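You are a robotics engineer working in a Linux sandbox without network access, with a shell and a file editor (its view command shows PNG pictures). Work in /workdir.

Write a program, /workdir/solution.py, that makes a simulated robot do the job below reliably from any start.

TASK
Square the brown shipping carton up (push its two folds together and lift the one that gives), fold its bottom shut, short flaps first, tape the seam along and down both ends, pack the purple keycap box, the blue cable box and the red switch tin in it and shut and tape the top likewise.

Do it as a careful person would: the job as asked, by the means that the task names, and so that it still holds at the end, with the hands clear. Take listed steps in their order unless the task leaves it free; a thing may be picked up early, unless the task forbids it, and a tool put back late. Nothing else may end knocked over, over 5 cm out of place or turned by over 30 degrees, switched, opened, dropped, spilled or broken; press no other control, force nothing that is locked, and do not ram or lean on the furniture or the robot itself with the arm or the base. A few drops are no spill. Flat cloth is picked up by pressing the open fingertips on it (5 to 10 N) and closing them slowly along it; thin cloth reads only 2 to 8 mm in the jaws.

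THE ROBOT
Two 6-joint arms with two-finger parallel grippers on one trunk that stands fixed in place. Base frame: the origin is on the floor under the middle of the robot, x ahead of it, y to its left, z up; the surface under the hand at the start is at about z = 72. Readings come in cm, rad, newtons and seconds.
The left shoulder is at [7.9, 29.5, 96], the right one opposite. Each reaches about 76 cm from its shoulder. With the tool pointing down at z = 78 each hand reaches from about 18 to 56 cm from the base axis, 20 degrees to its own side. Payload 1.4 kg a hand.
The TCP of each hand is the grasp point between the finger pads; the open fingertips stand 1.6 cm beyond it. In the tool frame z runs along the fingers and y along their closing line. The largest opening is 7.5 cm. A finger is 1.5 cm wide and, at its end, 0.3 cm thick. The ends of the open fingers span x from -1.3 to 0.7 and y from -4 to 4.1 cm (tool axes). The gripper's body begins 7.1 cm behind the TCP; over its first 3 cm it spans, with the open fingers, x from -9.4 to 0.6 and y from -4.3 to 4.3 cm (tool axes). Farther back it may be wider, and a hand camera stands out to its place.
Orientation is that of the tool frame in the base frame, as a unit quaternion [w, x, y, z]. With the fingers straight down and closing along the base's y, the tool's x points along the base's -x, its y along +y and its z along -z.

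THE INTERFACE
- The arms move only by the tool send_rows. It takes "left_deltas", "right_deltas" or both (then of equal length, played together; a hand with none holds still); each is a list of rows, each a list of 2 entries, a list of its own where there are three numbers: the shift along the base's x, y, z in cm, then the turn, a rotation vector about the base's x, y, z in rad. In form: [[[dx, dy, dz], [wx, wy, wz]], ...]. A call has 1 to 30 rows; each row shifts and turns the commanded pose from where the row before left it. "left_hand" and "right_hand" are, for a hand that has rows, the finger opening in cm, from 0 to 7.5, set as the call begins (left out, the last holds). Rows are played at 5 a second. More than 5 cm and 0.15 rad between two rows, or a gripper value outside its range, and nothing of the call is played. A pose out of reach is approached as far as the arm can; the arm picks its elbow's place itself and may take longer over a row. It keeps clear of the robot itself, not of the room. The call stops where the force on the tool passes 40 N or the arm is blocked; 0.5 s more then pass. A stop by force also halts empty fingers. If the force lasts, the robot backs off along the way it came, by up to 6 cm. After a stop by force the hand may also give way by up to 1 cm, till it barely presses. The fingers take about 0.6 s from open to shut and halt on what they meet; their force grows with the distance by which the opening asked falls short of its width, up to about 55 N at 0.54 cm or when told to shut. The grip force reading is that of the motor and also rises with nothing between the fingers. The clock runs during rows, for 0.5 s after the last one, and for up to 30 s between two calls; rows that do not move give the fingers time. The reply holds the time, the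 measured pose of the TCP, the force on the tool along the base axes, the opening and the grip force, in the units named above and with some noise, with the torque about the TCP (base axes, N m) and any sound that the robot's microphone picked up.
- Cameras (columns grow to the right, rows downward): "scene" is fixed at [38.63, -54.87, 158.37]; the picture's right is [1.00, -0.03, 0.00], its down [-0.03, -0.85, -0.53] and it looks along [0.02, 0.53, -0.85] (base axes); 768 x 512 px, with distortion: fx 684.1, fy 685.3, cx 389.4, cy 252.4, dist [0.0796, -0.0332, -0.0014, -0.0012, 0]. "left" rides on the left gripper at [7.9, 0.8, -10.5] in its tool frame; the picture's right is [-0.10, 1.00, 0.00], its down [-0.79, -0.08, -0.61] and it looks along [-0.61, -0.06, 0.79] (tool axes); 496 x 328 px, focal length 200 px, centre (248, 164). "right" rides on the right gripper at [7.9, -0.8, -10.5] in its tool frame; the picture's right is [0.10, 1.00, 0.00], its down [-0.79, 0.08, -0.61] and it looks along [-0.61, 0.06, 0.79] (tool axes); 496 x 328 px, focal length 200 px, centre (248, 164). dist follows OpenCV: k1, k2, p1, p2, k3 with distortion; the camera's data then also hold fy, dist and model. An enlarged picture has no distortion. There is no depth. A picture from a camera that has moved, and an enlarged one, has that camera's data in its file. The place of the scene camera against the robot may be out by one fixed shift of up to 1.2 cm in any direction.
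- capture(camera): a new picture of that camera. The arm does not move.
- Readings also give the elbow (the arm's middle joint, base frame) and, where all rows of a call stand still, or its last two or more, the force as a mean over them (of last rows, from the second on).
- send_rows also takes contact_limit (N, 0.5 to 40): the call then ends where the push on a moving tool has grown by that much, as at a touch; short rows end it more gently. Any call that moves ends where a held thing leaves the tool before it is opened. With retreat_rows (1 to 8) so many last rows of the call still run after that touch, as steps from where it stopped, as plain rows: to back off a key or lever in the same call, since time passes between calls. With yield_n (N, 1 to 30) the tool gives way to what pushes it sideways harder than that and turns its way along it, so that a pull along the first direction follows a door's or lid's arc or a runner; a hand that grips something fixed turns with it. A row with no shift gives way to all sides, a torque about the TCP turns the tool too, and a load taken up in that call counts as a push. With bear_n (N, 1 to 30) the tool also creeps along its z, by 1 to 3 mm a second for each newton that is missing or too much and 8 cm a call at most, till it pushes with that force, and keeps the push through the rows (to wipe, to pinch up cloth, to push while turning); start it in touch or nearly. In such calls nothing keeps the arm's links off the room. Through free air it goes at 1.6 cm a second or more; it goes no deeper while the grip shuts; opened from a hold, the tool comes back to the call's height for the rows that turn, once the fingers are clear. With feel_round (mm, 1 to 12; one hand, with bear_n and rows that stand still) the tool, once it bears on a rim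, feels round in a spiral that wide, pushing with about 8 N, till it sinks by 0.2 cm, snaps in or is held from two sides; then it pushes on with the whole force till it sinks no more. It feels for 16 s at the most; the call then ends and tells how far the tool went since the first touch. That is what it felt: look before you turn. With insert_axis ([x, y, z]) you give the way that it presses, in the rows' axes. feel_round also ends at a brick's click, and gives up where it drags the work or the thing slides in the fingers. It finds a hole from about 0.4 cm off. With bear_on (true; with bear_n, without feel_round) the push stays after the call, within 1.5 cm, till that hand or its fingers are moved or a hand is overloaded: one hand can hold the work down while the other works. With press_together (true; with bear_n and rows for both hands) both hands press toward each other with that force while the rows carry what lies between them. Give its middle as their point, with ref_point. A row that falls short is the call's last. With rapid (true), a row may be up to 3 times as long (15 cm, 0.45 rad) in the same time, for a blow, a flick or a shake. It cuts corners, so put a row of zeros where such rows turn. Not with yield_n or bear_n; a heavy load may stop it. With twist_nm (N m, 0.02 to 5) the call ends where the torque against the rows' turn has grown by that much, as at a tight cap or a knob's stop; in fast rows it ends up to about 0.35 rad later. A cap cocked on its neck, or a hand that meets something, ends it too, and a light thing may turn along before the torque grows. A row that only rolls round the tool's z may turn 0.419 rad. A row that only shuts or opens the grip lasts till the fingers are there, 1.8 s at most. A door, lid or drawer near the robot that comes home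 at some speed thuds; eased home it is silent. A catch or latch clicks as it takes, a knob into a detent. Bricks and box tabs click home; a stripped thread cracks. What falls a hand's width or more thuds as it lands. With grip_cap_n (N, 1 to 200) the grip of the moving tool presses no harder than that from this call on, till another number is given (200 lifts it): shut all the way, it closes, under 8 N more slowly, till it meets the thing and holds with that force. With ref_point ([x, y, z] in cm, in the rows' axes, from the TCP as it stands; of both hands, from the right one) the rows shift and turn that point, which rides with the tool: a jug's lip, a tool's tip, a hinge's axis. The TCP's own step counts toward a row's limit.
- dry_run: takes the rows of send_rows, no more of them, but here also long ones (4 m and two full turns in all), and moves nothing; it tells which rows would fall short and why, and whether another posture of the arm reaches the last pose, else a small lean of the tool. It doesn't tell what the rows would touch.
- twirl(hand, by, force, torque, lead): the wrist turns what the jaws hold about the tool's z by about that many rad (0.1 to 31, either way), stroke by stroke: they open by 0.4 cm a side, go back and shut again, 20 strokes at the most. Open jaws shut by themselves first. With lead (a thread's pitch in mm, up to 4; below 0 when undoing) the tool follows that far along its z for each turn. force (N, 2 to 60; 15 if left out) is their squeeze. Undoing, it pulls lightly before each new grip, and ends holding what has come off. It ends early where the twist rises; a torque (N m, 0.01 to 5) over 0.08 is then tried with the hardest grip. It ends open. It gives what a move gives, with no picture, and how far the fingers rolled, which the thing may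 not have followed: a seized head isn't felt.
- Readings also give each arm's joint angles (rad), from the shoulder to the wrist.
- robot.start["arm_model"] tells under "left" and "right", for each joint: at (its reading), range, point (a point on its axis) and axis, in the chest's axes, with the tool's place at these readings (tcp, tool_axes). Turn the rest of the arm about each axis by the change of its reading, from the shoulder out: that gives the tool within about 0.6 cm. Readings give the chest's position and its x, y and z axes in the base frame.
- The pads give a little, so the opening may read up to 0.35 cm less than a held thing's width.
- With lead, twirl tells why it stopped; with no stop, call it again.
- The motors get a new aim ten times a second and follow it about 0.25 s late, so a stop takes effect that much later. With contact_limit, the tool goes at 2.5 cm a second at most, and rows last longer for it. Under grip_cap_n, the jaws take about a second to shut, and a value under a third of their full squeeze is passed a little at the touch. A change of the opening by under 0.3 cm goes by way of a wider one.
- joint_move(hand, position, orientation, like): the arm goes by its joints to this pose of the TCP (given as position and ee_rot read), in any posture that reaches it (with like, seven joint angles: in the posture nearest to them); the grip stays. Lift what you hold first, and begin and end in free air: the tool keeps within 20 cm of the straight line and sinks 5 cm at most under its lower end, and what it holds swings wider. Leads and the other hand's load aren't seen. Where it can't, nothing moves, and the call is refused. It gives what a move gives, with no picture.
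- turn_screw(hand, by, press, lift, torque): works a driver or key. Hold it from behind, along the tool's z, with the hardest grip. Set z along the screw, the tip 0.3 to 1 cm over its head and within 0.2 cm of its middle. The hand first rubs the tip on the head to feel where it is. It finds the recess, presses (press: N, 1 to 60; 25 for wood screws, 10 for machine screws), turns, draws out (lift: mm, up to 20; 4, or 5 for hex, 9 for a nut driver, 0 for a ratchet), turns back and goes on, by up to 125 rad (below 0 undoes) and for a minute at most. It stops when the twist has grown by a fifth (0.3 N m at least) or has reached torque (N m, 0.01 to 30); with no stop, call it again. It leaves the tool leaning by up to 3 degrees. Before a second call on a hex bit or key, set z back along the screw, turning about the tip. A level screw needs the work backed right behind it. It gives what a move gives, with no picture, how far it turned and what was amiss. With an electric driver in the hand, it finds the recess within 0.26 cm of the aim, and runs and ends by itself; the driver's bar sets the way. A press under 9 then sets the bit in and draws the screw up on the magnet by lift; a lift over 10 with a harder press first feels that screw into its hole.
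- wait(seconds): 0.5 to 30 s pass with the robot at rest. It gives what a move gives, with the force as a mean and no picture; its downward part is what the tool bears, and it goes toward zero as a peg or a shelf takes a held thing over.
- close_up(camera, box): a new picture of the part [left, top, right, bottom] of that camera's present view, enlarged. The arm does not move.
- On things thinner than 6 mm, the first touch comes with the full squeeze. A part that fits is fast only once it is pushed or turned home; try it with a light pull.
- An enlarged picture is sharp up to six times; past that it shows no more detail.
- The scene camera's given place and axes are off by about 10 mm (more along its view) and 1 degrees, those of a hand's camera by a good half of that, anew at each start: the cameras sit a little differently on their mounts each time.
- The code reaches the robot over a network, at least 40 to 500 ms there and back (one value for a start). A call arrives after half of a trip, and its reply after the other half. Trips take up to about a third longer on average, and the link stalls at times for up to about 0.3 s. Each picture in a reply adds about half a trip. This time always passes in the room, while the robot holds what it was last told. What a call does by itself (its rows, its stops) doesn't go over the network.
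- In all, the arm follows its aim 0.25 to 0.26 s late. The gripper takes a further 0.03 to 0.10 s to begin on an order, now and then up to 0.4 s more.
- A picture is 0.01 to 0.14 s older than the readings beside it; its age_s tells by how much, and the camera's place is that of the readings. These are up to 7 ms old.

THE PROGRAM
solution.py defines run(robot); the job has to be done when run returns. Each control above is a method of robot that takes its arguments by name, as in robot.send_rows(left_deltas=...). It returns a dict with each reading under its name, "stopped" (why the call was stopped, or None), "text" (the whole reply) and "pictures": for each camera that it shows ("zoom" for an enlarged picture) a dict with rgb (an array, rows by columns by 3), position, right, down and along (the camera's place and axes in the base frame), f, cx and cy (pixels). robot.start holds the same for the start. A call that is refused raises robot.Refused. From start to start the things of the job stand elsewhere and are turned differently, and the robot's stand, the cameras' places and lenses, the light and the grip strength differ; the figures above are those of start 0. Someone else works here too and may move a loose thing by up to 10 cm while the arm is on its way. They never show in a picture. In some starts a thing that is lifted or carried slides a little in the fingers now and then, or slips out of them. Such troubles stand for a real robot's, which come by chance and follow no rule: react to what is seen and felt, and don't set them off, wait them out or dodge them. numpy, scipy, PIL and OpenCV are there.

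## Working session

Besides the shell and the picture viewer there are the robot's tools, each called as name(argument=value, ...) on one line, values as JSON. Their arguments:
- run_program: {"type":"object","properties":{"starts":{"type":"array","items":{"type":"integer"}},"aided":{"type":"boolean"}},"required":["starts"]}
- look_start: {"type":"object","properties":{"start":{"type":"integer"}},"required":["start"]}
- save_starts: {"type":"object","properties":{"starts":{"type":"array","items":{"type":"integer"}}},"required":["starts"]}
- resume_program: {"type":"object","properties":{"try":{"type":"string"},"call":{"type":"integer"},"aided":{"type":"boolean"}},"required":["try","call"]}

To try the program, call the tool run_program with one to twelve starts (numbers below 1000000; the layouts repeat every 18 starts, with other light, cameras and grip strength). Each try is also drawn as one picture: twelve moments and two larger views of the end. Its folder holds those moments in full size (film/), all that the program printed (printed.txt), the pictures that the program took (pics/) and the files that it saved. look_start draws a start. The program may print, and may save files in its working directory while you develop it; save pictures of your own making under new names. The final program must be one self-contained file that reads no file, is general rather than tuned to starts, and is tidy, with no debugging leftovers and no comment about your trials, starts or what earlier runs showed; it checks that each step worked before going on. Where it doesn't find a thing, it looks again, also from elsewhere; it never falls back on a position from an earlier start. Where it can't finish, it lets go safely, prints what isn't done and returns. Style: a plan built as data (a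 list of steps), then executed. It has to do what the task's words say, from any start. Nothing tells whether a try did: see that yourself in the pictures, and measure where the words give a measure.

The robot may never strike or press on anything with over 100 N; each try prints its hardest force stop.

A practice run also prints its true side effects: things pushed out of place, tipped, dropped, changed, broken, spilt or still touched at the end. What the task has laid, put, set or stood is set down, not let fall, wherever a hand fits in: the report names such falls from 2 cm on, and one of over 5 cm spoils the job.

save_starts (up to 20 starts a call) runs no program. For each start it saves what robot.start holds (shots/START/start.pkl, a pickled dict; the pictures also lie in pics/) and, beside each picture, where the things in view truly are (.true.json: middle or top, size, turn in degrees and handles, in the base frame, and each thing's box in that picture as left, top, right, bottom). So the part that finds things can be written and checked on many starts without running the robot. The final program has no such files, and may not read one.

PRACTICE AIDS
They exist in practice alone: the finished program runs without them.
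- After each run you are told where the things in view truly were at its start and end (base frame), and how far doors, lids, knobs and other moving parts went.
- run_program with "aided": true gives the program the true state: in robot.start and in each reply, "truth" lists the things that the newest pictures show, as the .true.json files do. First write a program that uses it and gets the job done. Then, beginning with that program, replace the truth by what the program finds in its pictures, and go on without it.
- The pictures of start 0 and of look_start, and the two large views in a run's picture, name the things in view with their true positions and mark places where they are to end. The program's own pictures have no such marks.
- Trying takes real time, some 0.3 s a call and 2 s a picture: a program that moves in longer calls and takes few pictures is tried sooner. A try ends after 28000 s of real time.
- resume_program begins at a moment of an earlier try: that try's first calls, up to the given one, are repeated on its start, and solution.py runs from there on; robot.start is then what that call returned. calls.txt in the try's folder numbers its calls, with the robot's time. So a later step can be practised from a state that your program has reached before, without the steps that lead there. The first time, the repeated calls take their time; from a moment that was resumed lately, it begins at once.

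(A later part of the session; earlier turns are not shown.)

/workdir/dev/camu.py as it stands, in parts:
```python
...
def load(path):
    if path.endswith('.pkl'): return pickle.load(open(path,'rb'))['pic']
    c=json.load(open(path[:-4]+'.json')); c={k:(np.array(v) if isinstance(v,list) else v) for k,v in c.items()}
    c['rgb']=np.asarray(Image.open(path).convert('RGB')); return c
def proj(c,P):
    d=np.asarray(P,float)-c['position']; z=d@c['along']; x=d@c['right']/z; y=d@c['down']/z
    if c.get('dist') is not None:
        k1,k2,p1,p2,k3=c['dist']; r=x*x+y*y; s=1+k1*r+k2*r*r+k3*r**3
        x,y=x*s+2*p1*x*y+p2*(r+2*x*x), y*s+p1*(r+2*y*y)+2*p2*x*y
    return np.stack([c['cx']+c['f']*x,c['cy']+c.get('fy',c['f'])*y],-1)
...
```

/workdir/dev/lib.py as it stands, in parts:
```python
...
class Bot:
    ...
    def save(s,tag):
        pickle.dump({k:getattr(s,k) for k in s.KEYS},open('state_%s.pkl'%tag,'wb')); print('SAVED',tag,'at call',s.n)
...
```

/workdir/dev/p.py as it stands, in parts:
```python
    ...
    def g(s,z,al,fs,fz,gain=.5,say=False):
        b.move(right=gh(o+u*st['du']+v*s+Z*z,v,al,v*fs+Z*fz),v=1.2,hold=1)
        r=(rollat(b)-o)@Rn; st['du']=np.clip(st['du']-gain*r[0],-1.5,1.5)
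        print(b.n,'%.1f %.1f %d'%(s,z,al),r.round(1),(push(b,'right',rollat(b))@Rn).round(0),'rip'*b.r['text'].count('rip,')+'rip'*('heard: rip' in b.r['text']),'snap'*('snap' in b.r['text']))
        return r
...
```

run_program(starts=[2,5,3], aided=true)

```text
start 2: the program ran to its end; ended at 276 s after 121 calls; force stops 0; side effects: none; picture: runs/042_start2/film.png
truly, at the start (base frame, cm): brown shipping carton middle [45.0, -8.3, 73.1], turned -93.0 degrees; purple keycap box middle [39.6, 21.6, 74.4], turned -46.0 degrees; brown shipping carton inside top [40.8, -8.1, 80.7], turned -93.0 degrees; blue cable box middle [66.3, 14.8, 74.7], turned -93.0 degrees; red switch tin middle [58.4, 8.2, 75.0], turned -68.0 degrees; folded purple t-shirt middle [39.5, 59.9, 75.1], turned -89.0 degrees; folded purple t-shirt middle [39.2, 60.2, 73.0], turned -91.0 degrees; brown shipping carton front bottom flap middle [36.4, -7.8, 73.1], turned to 0.0 degrees (shut 90.0, open 0.0); brown shipping carton left bottom flap middle [36.9, -4.9, 73.7], turned to 0.0 degrees (shut 90.0, open 0.0); brown shipping carton back bottom flap middle [35.6, -22.8, 74.0], turned to 0.0 degrees (shut 90.0, open 0.0); brown shipping carton left wall middle [45.1, -5.2, 73.7], turned to 2.0 degrees (shut 90.0, open 0.0); brown shipping carton back wall middle [44.3, -23.2, 74.0], turned to 178.0 degrees (shut 90.0, open 0.0); packing board middle [47.6, -15.9, 72.4], turned -93.0 degrees; brown shipping carton left top flap middle [53.4, -5.6, 73.7], turned to 0.0 degrees (shut 90.0, open 0.0); brown shipping carton front top flap middle [53.6, -8.7, 73.1], turned to 0.0 degrees (shut 90.0, open 0.0); brown shipping carton back top flap middle [52.9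, -23.6, 74.0], turned to 0.0 degrees (shut 90.0, open 0.0)
truly, at the end (base frame, cm): brown shipping carton middle [45.0, -8.3, 73.1], turned -93.0 degrees; purple keycap box middle [39.6, 21.6, 74.4], turned -46.0 degrees; brown shipping carton inside top [40.8, -8.1, 80.7], turned -93.0 degrees; blue cable box middle [66.3, 14.8, 74.7], turned -93.0 degrees; red switch tin middle [58.4, 8.2, 75.0], turned -68.0 degrees; folded purple t-shirt middle [39.5, 59.9, 75.1], turned -89.0 degrees; folded purple t-shirt middle [39.2, 60.2, 73.0], turned -91.0 degrees; red tape gun middle [44.6, -44.6, 75.8], turned 2.0 degrees
truly, parts that move: brown shipping carton front bottom flap turns from 90 (shut) to 0 (open) degrees: 0 at the start, 0 to 0 on the way, 0 at the end; brown shipping carton left bottom flap turns from 90 (shut) to 0 (open) degrees: 0 at the start, 0 to 0 on the way, 0 at the end; brown shipping carton back bottom flap turns from 90 (shut) to 0 (open) degrees: 0 at the start, 0 to 0 on the way, 0 at the end; brown shipping carton left wall turns from 90 (shut) to 0 (open) degrees: 2 at the start, 2 to 2 on the way, 2 at the end; brown shipping carton back wall turns from 90 (shut) to 0 (open) degrees: 178 at the start, 178 to 178 on the way, 178 at the end; brown shipping carton left top flap turns from 90 (shut) to 0 (open) degrees: 0 at the start, 0 to 0 on the way, 0 at the end; brown shipping carton front top flap turns from 90 (shut) to 0 (open) degrees: 0 at the start, 0 to 0 on the way, 0 at the end; brown shipping carton back top flap turns from 90 (shut) to 0 (open) degrees: 0 at the start, 0 to 0 on the way, 0 at the end
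(328, 496, 3) {'position': array([ 15.31,  42.98, 114.74]), 'right': array([-0.74,  0.67,  0.05]), 'down': array([0.26, 0.22, 0.94]), 'along': array([ 0.62,  0.71, -0.34]), 'f': 200.0, 'cx': 248.0, 'cy': 164.0, 'age_s': 0.023}
(512, 768, 3)
{'at': [-0.63024, 0.41452, 0.0, 1.47812, 1.23918, 1.57725, -0.62046], 'range': [[-2.58309, 3.01942], [-1.53589, 2.05949], [0.0, 0.0], [0.03491, 3.05433], [-1.53589, 1.53589], [0.03491, 3.10669], [-2.05949, 2.05949]], 'point': [[6.0, 30.0, -4.09], [7.62, 31.18, 0.0], [7.62, 31.18, 0.0], [16.21, 37.44, 24.16], [36.52, 52.26, 22.11], [39.76, 54.63, 14.75], [36.59, 52.35, 11.18]], 'axis': [[0.0, 0.0, -1.0], [-0.5894, 0.8078, 0.0], [0.0, 0.0, 0.0], [-0.5894, 0.8078, 0.0], [-0.5894, 0.8078, 0.0], [0.8078, 0.5894, 0.0099], [-0.0042, -0.0111, 0.9999]], 'slides': [False, False, False, False, False, False, False], 'tcp': [32.24, 52.45, -1.94], 'tool_axes': [[-0.9999, -0.0099, -0.0043], [-0.0099, 0.9999, 0.011], [0.0042, 0.0111, -0.9999]]}

start 5: the program ran to its end; ended at 242 s after 121 calls; force stops 0; side effects: none; picture: runs/042_start5/film.png
truly, at the start (base frame, cm): purple keycap box middle [38.4, 8.3, 74.4], turned 178.0 degrees; brown shipping carton inside top [44.7, -17.2, 80.7], turned -89.0 degrees; blue cable box middle [51.5, 3.7, 74.7], turned 100.0 degrees; red switch tin middle [59.0, 12.2, 75.0], turned -10.0 degrees; brown shipping carton back bottom flap middle [40.6, -32.3, 74.0], turned to 0.0 degrees (shut 90.0, open 0.0); brown shipping carton front bottom flap middle [40.3, -17.3, 73.1], turned to 0.0 degrees (shut 90.0, open 0.0); brown shipping carton left bottom flap middle [40.6, -14.3, 73.7], turned to 0.0 degrees (shut 90.0, open 0.0); brown shipping carton right bottom flap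 middle [41.0, -35.3, 73.3], turned to -0.0 degrees (shut 90.0, open 0.0); brown shipping carton back wall middle [49.2, -32.1, 74.0], turned to 178.0 degrees (shut 90.0, open 0.0); brown shipping carton left wall middle [48.9, -14.1, 73.7], turned to 2.0 degrees (shut 90.0, open 0.0); brown shipping carton right wall middle [49.3, -35.2, 73.3], turned to 2.0 degrees (shut 90.0, open 0.0); packing board middle [52.1, -24.6, 72.4], turned -89.0 degrees; brown shipping carton back top flap middle [57.8, -32.0, 74.0], turned to 0.0 degrees (shut 90.0, open 0.0); brown shipping carton left top flap middle [57.1, -14.0, 73.7], turned to 0.0 degrees (shut 90.0, open 0.0); brown shipping carton front top flap middle [57.5, -17.0, 73.1], turned to 0.0 degrees (shut 90.0, open 0.0); brown shipping carton right top flap middle [57.5, -35.0, 73.3], turned to -0.0 degrees (shut 90.0, open 0.0)
truly, at the end (base frame, cm): brown shipping carton middle [48.9, -17.2, 73.1], turned -89.0 degrees; purple keycap box middle [38.4, 8.3, 74.4], turned 178.0 degrees; brown shipping carton inside top [44.7, -17.2, 80.7], turned -89.0 degrees; blue cable box middle [51.5, 3.7, 74.7], turned 100.0 degrees; red switch tin middle [59.0, 12.2, 75.0], turned -10.0 degrees; folded purple t-shirt middle [44.5, 49.9, 75.1], turned -89.0 degrees; folded purple t-shirt middle [44.2, 50.2, 73.0], turned -91.0 degrees
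truly, parts that move: brown shipping carton back bottom flap turns from 90 (shut) to 0 (open) degrees: 0 at the start, 0 to 0 on the way, 0 at the end; brown shipping carton front bottom flap turns from 90 (shut) to 0 (open) degrees: 0 at the start, 0 to 0 on the way, 0 at the end; brown shipping carton left bottom flap turns from 90 (shut) to 0 (open) degrees: 0 at the start, 0 to 0 on the way, 0 at the end; brown shipping carton right bottom flap turns from 90 (shut) to 0 (open) degrees: -0 at the start, -0 to -0 on the way, -0 at the end; brown shipping carton back wall turns from 90 (shut) to 0 (open) degrees: 178 at the start, 178 to 178 on the way, 178 at the end; brown shipping carton left wall turns from 90 (shut) to 0 (open) degrees: 2 at the start, 2 to 2 on the way, 2 at the end; brown shipping carton right wall turns from 90 (shut) to 0 (open) degrees: 2 at the start, 2 to 2 on the way, 2 at the end; brown shipping carton back top flap turns from 90 (shut) to 0 (open) degrees: 0 at the start, 0 to 0 on the way, 0 at the end
(328, 496, 3) {'position': array([ 15.3 ,  43.03, 114.67]), 'right': array([-0.73,  0.68,  0.05]), 'down': array([0.26, 0.22, 0.94]), 'along': array([ 0.63,  0.7 , -0.34]), 'f': 200.0, 'cx': 248.0, 'cy': 164.0, 'age_s': 0.107}
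(512, 768, 3)
{'at': [0.5969, 0.37018, 0.0, 1.42105, 1.3439, 1.56975, 0.5887], 'range': [[-2.58309, 3.01942], [-1.53589, 2.05949], [0.0, 0.0], [0.03491, 3.05433], [-1.53589, 1.53589], [0.03491, 3.10669], [-2.05949, 2.05949]], 'point': [[6.0, 30.0, -4.09], [7.65, 28.87, 0.0], [7.65, 28.87, 0.0], [15.55, 23.51, 24.61], [36.41, 9.33, 25.11], [39.72, 7.09, 17.74], [36.47, 9.29, 14.18]], 'axis': [[0.0, 0.0, -1.0], [0.562, 0.8271, 0.0], [0.0, 0.0, 0.0], [0.562, 0.8271, 0.0], [0.562, 0.8271, 0.0], [0.8271, -0.562, 0.0065], [-0.0048, 0.0046, 1.0]], 'slides': [False, False, False, False, False, False, False], 'tcp': [32.13, 9.27, 1.06], 'tool_axes': [[-1.0, 0.0081, -0.0048], [0.0081, 1.0, -0.0045], [0.0048, -0.0046, -1.0]]}

start 3: the program ran to its end; ended at 252 s after 121 calls; force stops 0; side effects: none; picture: runs/042_start3/film.png
truly, at the start (base frame, cm): purple keycap box middle [36.8, 5.3, 74.4], turned 102.0 degrees; brown shipping carton inside top [42.8, -19.1, 80.7], turned -87.0 degrees; blue cable box middle [47.7, -1.8, 74.7], turned -39.0 degrees; red switch tin middle [61.6, 2.9, 75.0], turned 13.0 degrees; brown shipping carton front bottom flap middle [38.4, -19.4, 73.1], turned to 0.0 degrees (shut 90.0, open 0.0); brown shipping carton left bottom flap middle [38.6, -16.3, 73.7], turned to 0.0 degrees (shut 90.0, open 0.0); brown shipping carton back bottom flap middle [39.2, -34.3, 74.0], turned to 0.0 degrees (shut 90.0, open 0.0); brown shipping carton right bottom flap middle [39.8, -37.3, 73.3], turned to -0.0 degrees (shut 90.0, open 0.0); brown shipping carton left wall middle [46.9, -15.9, 73.7], turned to 2.0 degrees (shut 90.0, open 0.0); packing board middle [48.0, -25.4, 72.4], turned -91.0 degrees; brown shipping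 carton back wall middle [47.8, -33.9, 74.0], turned to 178.0 degrees (shut 90.0, open 0.0); brown shipping carton right wall middle [48.0, -36.9, 73.3], turned to 2.0 degrees (shut 90.0, open 0.0); brown shipping carton left top flap middle [55.1, -15.5, 73.7], turned to 0.0 degrees (shut 90.0, open 0.0); brown shipping carton front top flap middle [55.7, -18.4, 73.1], turned to 0.0 degrees (shut 90.0, open 0.0); brown shipping carton back top flap middle [56.4, -33.4, 74.0], turned to 0.0 degrees (shut 90.0, open 0.0); brown shipping carton right top flap middle [56.2, -36.4, 73.3], turned to -0.0 degrees (shut 90.0, open 0.0)
truly, at the end (base frame, cm): brown shipping carton middle [47.0, -18.9, 73.1], turned -87.0 degrees; purple keycap box middle [36.8, 5.3, 74.4], turned 102.0 degrees; brown shipping carton inside top [42.8, -19.1, 80.7], turned -87.0 degrees; blue cable box middle [47.7, -1.8, 74.7], turned -39.0 degrees; red switch tin middle [61.6, 2.9, 75.0], turned 13.0 degrees; folded purple t-shirt middle [39.5, 44.9, 75.1], turned -89.0 degrees; folded purple t-shirt middle [39.2, 45.2, 73.0], turned -91.0 degrees; brown shipping carton right bottom flap middle [39.8, -37.3, 73.3], turned to -0.0 degrees (shut 90.0, open 0.0); red tape gun middle [46.0, -54.2, 75.8], turned 4.0 degrees; brown shipping carton back bottom flap middle [39.2, -34.3, 74.0], turned to 0.0 degrees (shut 90.0, open 0.0); brown shipping carton right wall middle [48.0, -36.9, 73.3], turned to 2.0 degrees (shut 90.0, open 0.0); brown shipping carton back wall middle [47.8, -33.9, 74.0], turned to 178.0 degrees (shut 90.0, open 0.0)
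truly, parts that move: brown shipping carton front bottom flap turns from 90 (shut) to 0 (open) degrees: 0 at the start, 0 to 0 on the way, 0 at the end; brown shipping carton left bottom flap turns from 90 (shut) to 0 (open) degrees: 0 at the start, 0 to 0 on the way, 0 at the end; brown shipping carton back bottom flap turns from 90 (shut) to 0 (open) degrees: 0 at the start, 0 to 0 on the way, 0 at the end; brown shipping carton right bottom flap turns from 90 (shut) to 0 (open) degrees: -0 at the start, -0 to -0 on the way, -0 at the end; brown shipping carton left wall turns from 90 (shut) to 0 (open) degrees: 2 at the start, 2 to 2 on the way, 2 at the end; brown shipping carton back wall turns from 90 (shut) to 0 (open) degrees: 178 at the start, 178 to 178 on the way, 178 at the end; brown shipping carton right wall turns from 90 (shut) to 0 (open) degrees: 2 at the start, 2 to 2 on the way, 2 at the end; brown shipping carton left top flap turns from 90 (shut) to 0 (open) degrees: 0 at the start, 0 to 0 on the way, 0 at the end
(328, 496, 3) {'position': array([ 15.32,  43.08, 114.72]), 'right': array([-0.74,  0.68,  0.05]), 'down': array([0.26, 0.22, 0.94]), 'along': array([ 0.63,  0.7 , -0.34]), 'f': 200.0, 'cx': 248.0, 'cy': 164.0, 'age_s': 0.031}
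(512, 768, 3)
{'at': [0.76009, 0.27157, 0.0, 1.45857, 1.40429, 1.56434, 0.74944], 'range': [[-2.58309, 3.01942], [-1.53589, 2.05949], [0.0, 0.0], [0.03491, 3.05433], [-1.53589, 1.53589], [0.03491, 3.10669], [-2.05949, 2.05949]], 'point': [[6.0, 30.0, -4.09], [7.45, 28.62, 0.0], [7.45, 28.62, 0.0], [12.58, 23.74, 25.43], [30.8, 6.42, 27.47], [33.7, 3.66, 20.1], [30.84, 6.35, 16.54]], 'axis': [[0.0, 0.0, -1.0], [0.689, 0.7247, 0.0], [0.0, 0.0, 0.0], [0.689, 0.7247, 0.0], [0.689, 0.7247, 0.0], [0.7247, -0.689, 0.0072], [-0.0007, 0.0097, 1.0]], 'slides': [False, False, False, False, False, False, False], 'tcp': [26.45, 6.27, 3.44], 'tool_axes': [[-0.9999, 0.0108, -0.0008], [0.0108, 0.9999, -0.0096], [0.0007, -0.0097, -1.0]]}
```

```bash
cd /workdir/dev; cat sheet.py; python3 - <<'E'
import glob,numpy as np
from PIL import Image
fs=sorted(glob.glob('/workdir/runs/042_start2/v*left.png'))[:6]+sorted(glob.glob('/workdir/runs/042_start5/v*right.png'))[:3]+sorted(glob.glob('/workdir/runs/042_start3/v*right.png'))[3:6]
S=Image.new('RGB',(496*3,328*4))
for i,f in enumerate(fs): S.paste(Image.open(f),(496*(i%3),328*(i//3)))
S.save('/workdir/tmp/s.png')
E
```

```text
import sys,glob,os,numpy as np
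from PIL import Image,ImageDraw
# usage: sheet.py [rundir|last] [cols] [width] [pattern]
d=sys.argv[1] if len(sys.argv)>1 else 'last'
if d=='last': d=sorted(glob.glob('/workdir/runs/*'),key=lambda x:int(os.path.basename(x).split('_')[0]))[-1]
elif not os.path.isdir(d): d=glob.glob('/workdir/runs/%03d_*'%int(d))[0]
cols=int(sys.argv[2]) if len(sys.argv)>2 else 3
w=int(sys.argv[3]) if len(sys.argv)>3 else 512
pats=sys.argv[4:] or ['v*.png']
fs=[f for p in pats for f in sorted(glob.glob(d+'/'+p))]
h=w*2//3; rows=(len(fs)+cols-1)//cols
m=Image.new('RGB',(cols*w,rows*h))
for i,f in enumerate(fs):
    im=Image.open(f).convert('RGB').resize((w,h),Image.LANCZOS)
    a=np.asarray(im)/255.; im=Image.fromarray((a**0.8*255).astype('uint8'))
    ImageDraw.Draw(im).text((3,3),os.path.basename(f)[:-4],fill=(255,255,0))
    m.paste(im,(i%cols*w,i//cols*h))
m.save('/workdir/tmp/s.png'); print(d,len(fs))
```

View /workdir/tmp/s.png

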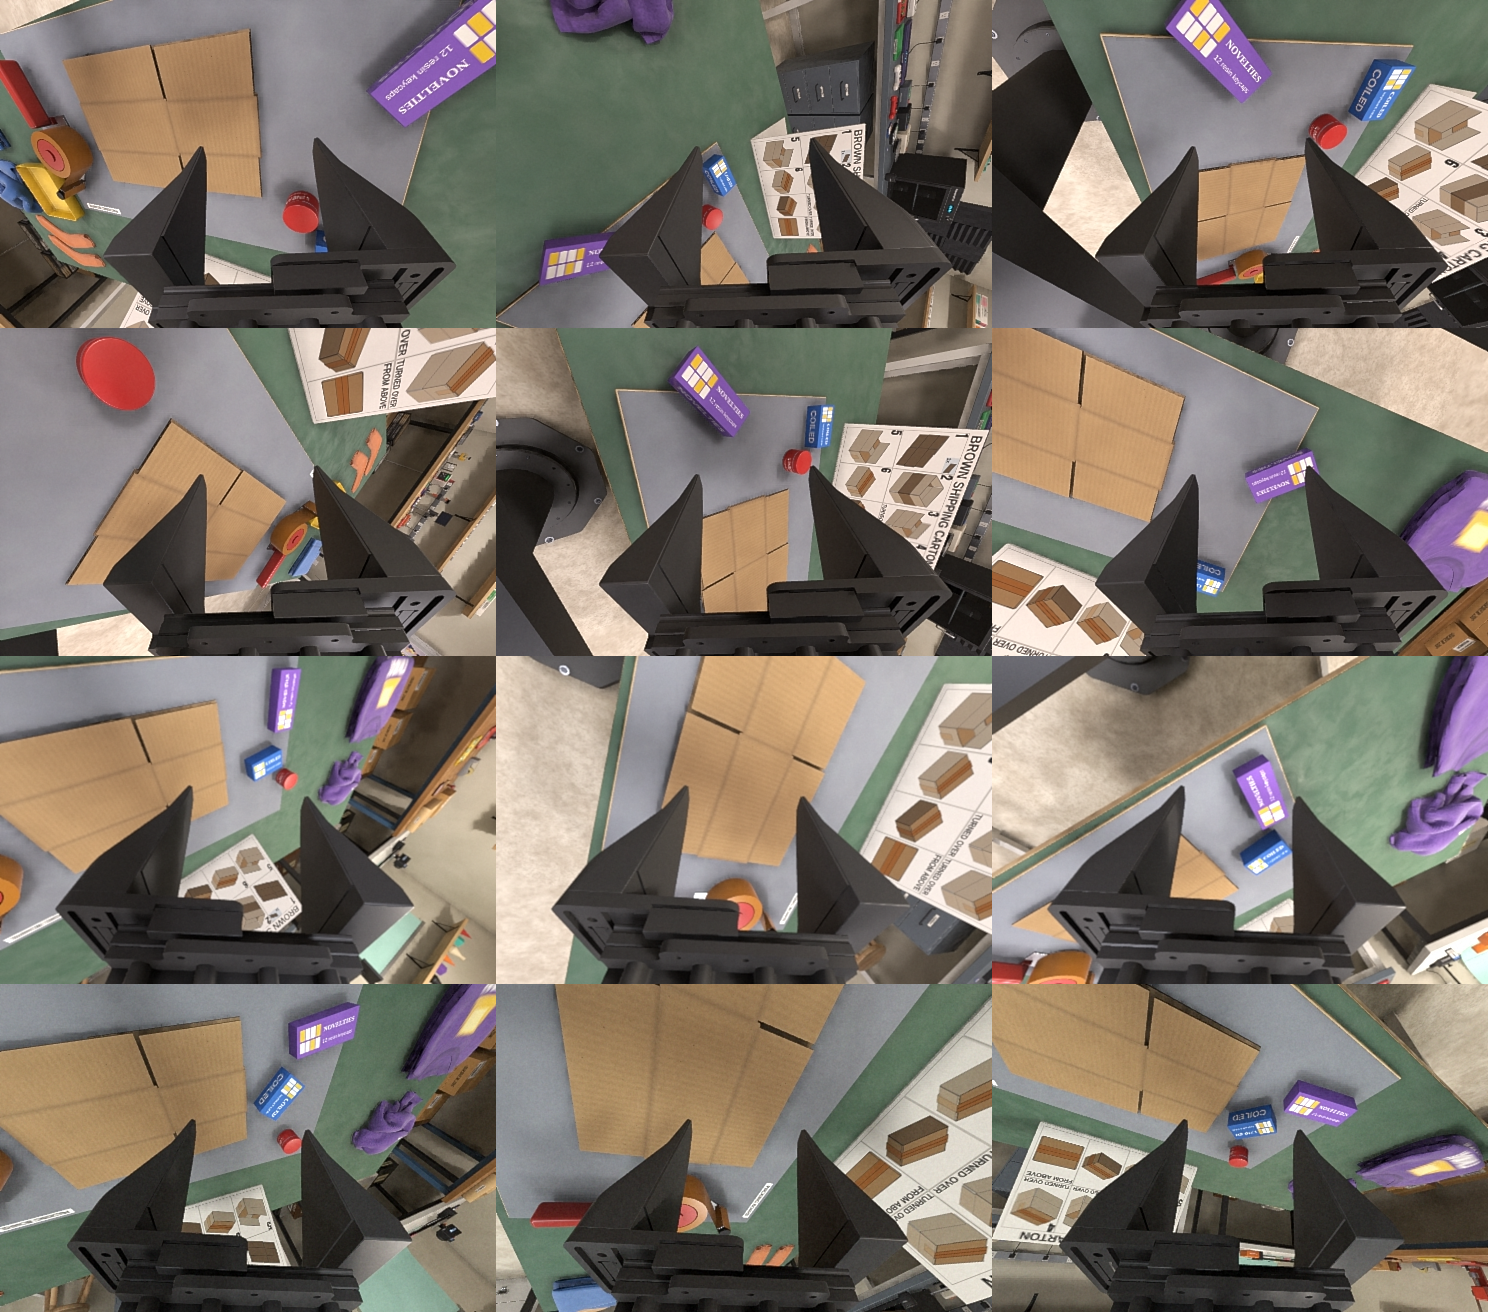

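```bash
cd /workdir/dev; python3 - <<'E'
import pickle,glob
for f in [sorted(glob.glob('/workdir/runs/042_start3/v*.pkl'))[-1],'/workdir/runs/041_start2/v01_a.pkl']:
    d=pickle.load(open(f,'rb'))
    for n,t in d['T'].items():
        if 'start3' in f or n[0]=='c': print(n,{k:v for k,v in t.items() if k in('centre','size','yaw','tilt','pivot','axis','now')})
print(d['T']['c'],d['T']['c back wall'])
E
```

```text
purple keycap box {'centre': [36.8, 5.3, 74.4], 'size': [11.5, 5.2, 3.0], 'yaw': 102.0, 'tilt': 0}
c inside {'size': [19.8, 13.8], 'yaw': -87.0}
blue cable box {'centre': [47.7, -1.8, 74.7], 'size': [9.0, 5.0, 3.6], 'yaw': -39.0, 'tilt': 0}
red switch tin {'centre': [61.6, 2.9, 75.0], 'size': [5.2, 5.2, 4.2], 'yaw': 13.0, 'tilt': 0}
c front bottom flap {'centre': [38.4, -19.4, 73.1], 'axis': [-0.05, 1.0, 0.0], 'pivot': [42.2, -19.2, 73.1], 'now': 0.0}
c left bottom flap {'centre': [38.6, -16.3, 73.7], 'axis': [0.05, -1.0, 0.03], 'pivot': [42.5, -16.1, 73.7], 'now': 0.0}
c back bottom flap {'centre': [39.2, -34.3, 74.0], 'axis': [0.05, -1.0, 0.0], 'pivot': [43.0, -34.1, 74.0], 'now': 0.0}
c right bottom flap {'centre': [39.8, -37.3, 73.3], 'axis': [-0.05, 1.0, -0.03], 'pivot': [43.6, -37.1, 73.3], 'now': -0.0}
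c left wall {'centre': [46.9, -15.9, 73.7], 'axis': [-1.0, -0.05, 0.0], 'pivot': [47.3, -23.4, 73.8], 'now': 2.0}
packing board {'centre': [48.0, -25.4, 72.4], 'size': [76.0, 44.0, 0.9], 'yaw': -91.0, 'tilt': 0}
c back wall {'centre': [47.8, -33.9, 74.0], 'axis': [-1.0, -0.05, 0.0], 'pivot': [48.4, -44.4, 73.8], 'now': 178.0}
c right wall {'centre': [48.0, -36.9, 73.3], 'axis': [-1.0, -0.05, 0.0], 'pivot': [47.6, -29.4, 73.2], 'now': 2.0}
c left top flap {'centre': [55.1, -15.5, 73.7], 'axis': [-0.05, 1.0, -0.03], 'pivot': [51.3, -15.7, 73.7], 'now': 0.0}
c front top flap {'centre': [55.7, -18.4, 73.1], 'axis': [0.05, -1.0, 0.0], 'pivot': [51.8, -18.6, 73.1], 'now': 0.0}
c back top flap {'centre': [56.4, -33.4, 74.0], 'axis': [-0.05, 1.0, 0.0], 'pivot': [52.6, -33.6, 74.0], 'now': 0.0}
c right top flap {'centre': [56.2, -36.4, 73.3], 'axis': [0.05, -1.0, 0.03], 'pivot': [52.4, -36.6, 73.3], 'now': -0.0}
red tape gun {'centre': [46.0, -54.2, 75.8], 'size': [30.7, 12.5, 5.8], 'yaw': 4.0, 'tilt': 0}
folded purple t-shirt {'centre': [39.2, 45.2, 73.0], 'size': [21.5, 24.4, 2.1], 'yaw': -91.0, 'tilt': 0}
purple t-shirt {'centre': [68.1, 40.1, 74.4]}
c {'centre': [47.0, -18.9, 73.1], 'size': [21.0, 9.6, 0.4], 'yaw': -87.0, 'tilt': 0}
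c {'centre': [40.7, -20.0, 85.3], 'size': [21.0, 9.6, 0.4], 'yaw': -53.0, 'tilt': 90}
c inside {'size': [19.8, 13.8], 'yaw': -53.0}
c front bottom flap {'centre': [42.7, -18.4, 93.0], 'axis': [-0.61, 0.79, 0.0], 'pivot': [40.7, -20.0, 90.1], 'now': 41.4}
c left bottom flap {'centre': [42.6, -9.9, 90.0], 'axis': [0.8, 0.61, 0.0], 'pivot': [40.3, -6.8, 89.7], 'now': 86.2}
c back bottom flap {'centre': [50.9, -12.2, 93.0], 'axis': [0.61, -0.79, 0.0], 'pivot': [52.9, -10.6, 90.1], 'now': 40.7}
c left wall {'centre': [40.3, -6.8, 85.3], 'axis': [0.0, 0.0, 1.0], 'pivot': [46.4, -2.4, 85.3], 'now': 89.9}
c back wall {'centre': [52.9, -10.6, 85.3], 'axis': [0.0, 0.0, 1.0], 'pivot': [59.1, -19.1, 85.3], 'now': 90.1}
c left top flap {'centre': [40.3, -6.9, 77.1], 'axis': [-0.8, -0.61, 0.0], 'pivot': [40.3, -6.8, 80.9], 'now': 1.1}
c front top flap {'centre': [40.7, -19.9, 76.7], 'axis': [0.61, -0.79, 0.0], 'pivot': [40.7, -20.0, 80.5], 'now': 0.9}
c back top flap {'centre': [52.8, -10.7, 76.7], 'axis': [-0.61, 0.79, 0.0], 'pivot': [52.9, -10.6, 80.5], 'now': 1.1}
c right wall {'centre': [53.3, -23.8, 85.3], 'axis': [0.0, 0.0, 1.0], 'pivot': [47.2, -28.2, 85.3], 'now': 89.9}
c right bottom flap {'centre': [50.9, -20.8, 90.0], 'axis': [-0.8, -0.61, 0.0], 'pivot': [53.3, -23.8, 89.7], 'now': 86.1}
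c right top flap {'centre': [49.0, -21.3, 77.8], 'axis': [0.98, 0.19, -0.08], 'pivot': [49.3, -21.2, 81.6], 'now': -0.0}
{'name': 'brown shipping carton', 'centre': [40.7, -20.0, 85.3], 'size': [21.0, 9.6, 0.4], 'yaw': -53.0, 'tilt': 90, 'foot_top_z': [80.5, 90.1]} {'name': 'brown shipping carton back wall', 'centre': [52.9, -10.6, 85.3], 'moves': 'turns', 'axis': [0.0, 0.0, 1.0], 'pivot': [59.1, -19.1, 85.3], 'now': 90.1, 'shut_open': [90.0, 0.0]}
```

```bash
cd /workdir/dev; python3 - <<'E'
import pickle,glob,json,numpy as np
from camu import *
from lib import *
np.set_printoptions(precision=2,suppress=True,linewidth=200)
for s in range(0,18):
    c=load('/workdir/shots/%d/pics/000_scene.png'%s); T=json.load(open('/workdir/shots/%d/pics/000_scene.true.json'%s))
    T=T['things'] if isinstance(T,dict) else T
    im=cv2.GaussianBlur(c['rgb'].astype('float32'),(0,0),1)+3; a=np.log(im[...,0]/im[...,2]); g=np.log(im[...,1]/np.sqrt(im[...,0]*im[...,2])); L=im.mean(2)
    out=[]
    for cam in('scene','left','right'):
        c=load('/workdir/shots/%d/pics/000_%s.png'%(s,cam)); im=cv2.GaussianBlur(c['rgb'].astype('float32'),(0,0),1)+3; a=np.log(im[...,0]/im[...,2]); g=np.log(im[...,1]/np.sqrt(im[...,0]*im[...,2])); L=im.mean(2)
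        if cam=='scene':
            m=np.zeros(a.shape,'uint8'); cv2.fillPoly(m,[proj(c,[[25,-45,73],[60,-45,73],[60,30,73],[25,30,73]]).astype('int32')],1); m=m>0
        else: m=np.ones(a.shape,bool); m[160:]=0
        for k in [(a>.35)&(a<.95)&(abs(g-.04)<.08),(a<.05)&(a>-.4)&(abs(g+.04)<.06)&(L>70)&(L<190)]+([(g>.12)&(abs(a)<.5)] if cam=='scene' else []):
            k=k&m; out.append('%5.2f %5.2f %3d'%(np.median(a[k]),np.median(g[k]),np.median(L[k])) if k.sum()>200 else ' '*15)
    print('%2d'%s,'|'.join(out))
E
```

```text
 0  0.57  0.07 118|-0.04  0.01 122| 0.01  0.19  83| 0.58  0.06 114|-0.02 -0.01 104| 0.49  0.09 135|-0.10  0.02 110
 1  0.38  0.07 121|-0.21  0.00 125|-0.19  0.19  86| 0.46  0.06 152|-0.11 -0.01 149| 0.45  0.06 156|-0.13 -0.01 154
 2  0.46  0.06 116|-0.14 -0.01 124|-0.11  0.19  82| 0.49  0.04 103|-0.02 -0.03 152| 0.56  0.03 134|-0.04 -0.04 147
 3  0.63  0.07 130| 0.02 -0.00 141| 0.07  0.19  89| 0.42  0.03 163|               | 0.55  0.07 131|-0.06 -0.00 146
 4  0.61  0.04 137| 0.02 -0.03 139| 0.05  0.16  90| 0.37  0.02 145| 0.04 -0.03 148| 0.58  0.05 156| 0.00 -0.03 157
 5  0.63  0.04 135| 0.03 -0.03 145| 0.09  0.17 104| 0.43  0.03  88| 0.02 -0.03 136| 0.55  0.05 155|-0.04 -0.02 174
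 6  0.59  0.04 133| 0.01 -0.03 141| 0.03  0.17  89| 0.62  0.04 110| 0.01 -0.03 116| 0.59  0.04 127|-0.01 -0.03 135
 7  0.56  0.02 126|-0.02 -0.05 134| 0.02  0.15  91| 0.46  0.03 123|-0.13 -0.04 111| 0.50  0.02 131|-0.09 -0.05 129
 8  0.47  0.03 144|-0.10 -0.03 152|-0.07  0.15 109| 0.50  0.02 155|-0.08 -0.05 123| 0.44  0.03 134|-0.14 -0.03 136
 9  0.49  0.05 119|-0.12 -0.02 120|-0.08  0.18  91| 0.56  0.03 127| 0.02 -0.04 111| 0.56  0.03 134|-0.04 -0.03 129
10  0.58  0.05 149|-0.00 -0.02 163| 0.06  0.15 113| 0.65  0.03 152| 0.04 -0.06 117| 0.56  0.04 149|-0.02 -0.03 165
11  0.59  0.07 134|-0.02 -0.00 148| 0.04  0.19  98| 0.66  0.05 121| 0.05 -0.02 125| 0.56  0.06 164|-0.02 -0.00 167
12  0.63  0.05 130| 0.03 -0.02 139|               | 0.68  0.06 142|-0.20 -0.03  99| 0.65  0.06 133| 0.05 -0.02 133
13  0.69  0.03 118|-0.11 -0.06 110| 0.13  0.15  79| 0.72  0.07  82|-0.07 -0.01 135| 0.59  0.05 123|-0.00 -0.02 132
14  0.51  0.06 143|-0.08 -0.01 158|-0.04  0.19  95| 0.58  0.07  74|-0.10 -0.01 149| 0.55  0.04 143|-0.04 -0.02 150
15  0.62  0.08 135| 0.03  0.00 144| 0.08  0.18  97| 0.59  0.04 175| 0.03 -0.03 149| 0.63  0.06 156| 0.04 -0.01 142
16  0.53  0.05 123|-0.06 -0.01 134|-0.03  0.18  93| 0.50  0.07 147|-0.07 -0.00 117| 0.50  0.06 130|-0.09 -0.01 138
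17  0.58  0.05 140| 0.01 -0.02 147| 0.04  0.16 109| 0.55  0.05 157|-0.02 -0.02 157| 0.50  0.05 132|-0.09 -0.02 123
```

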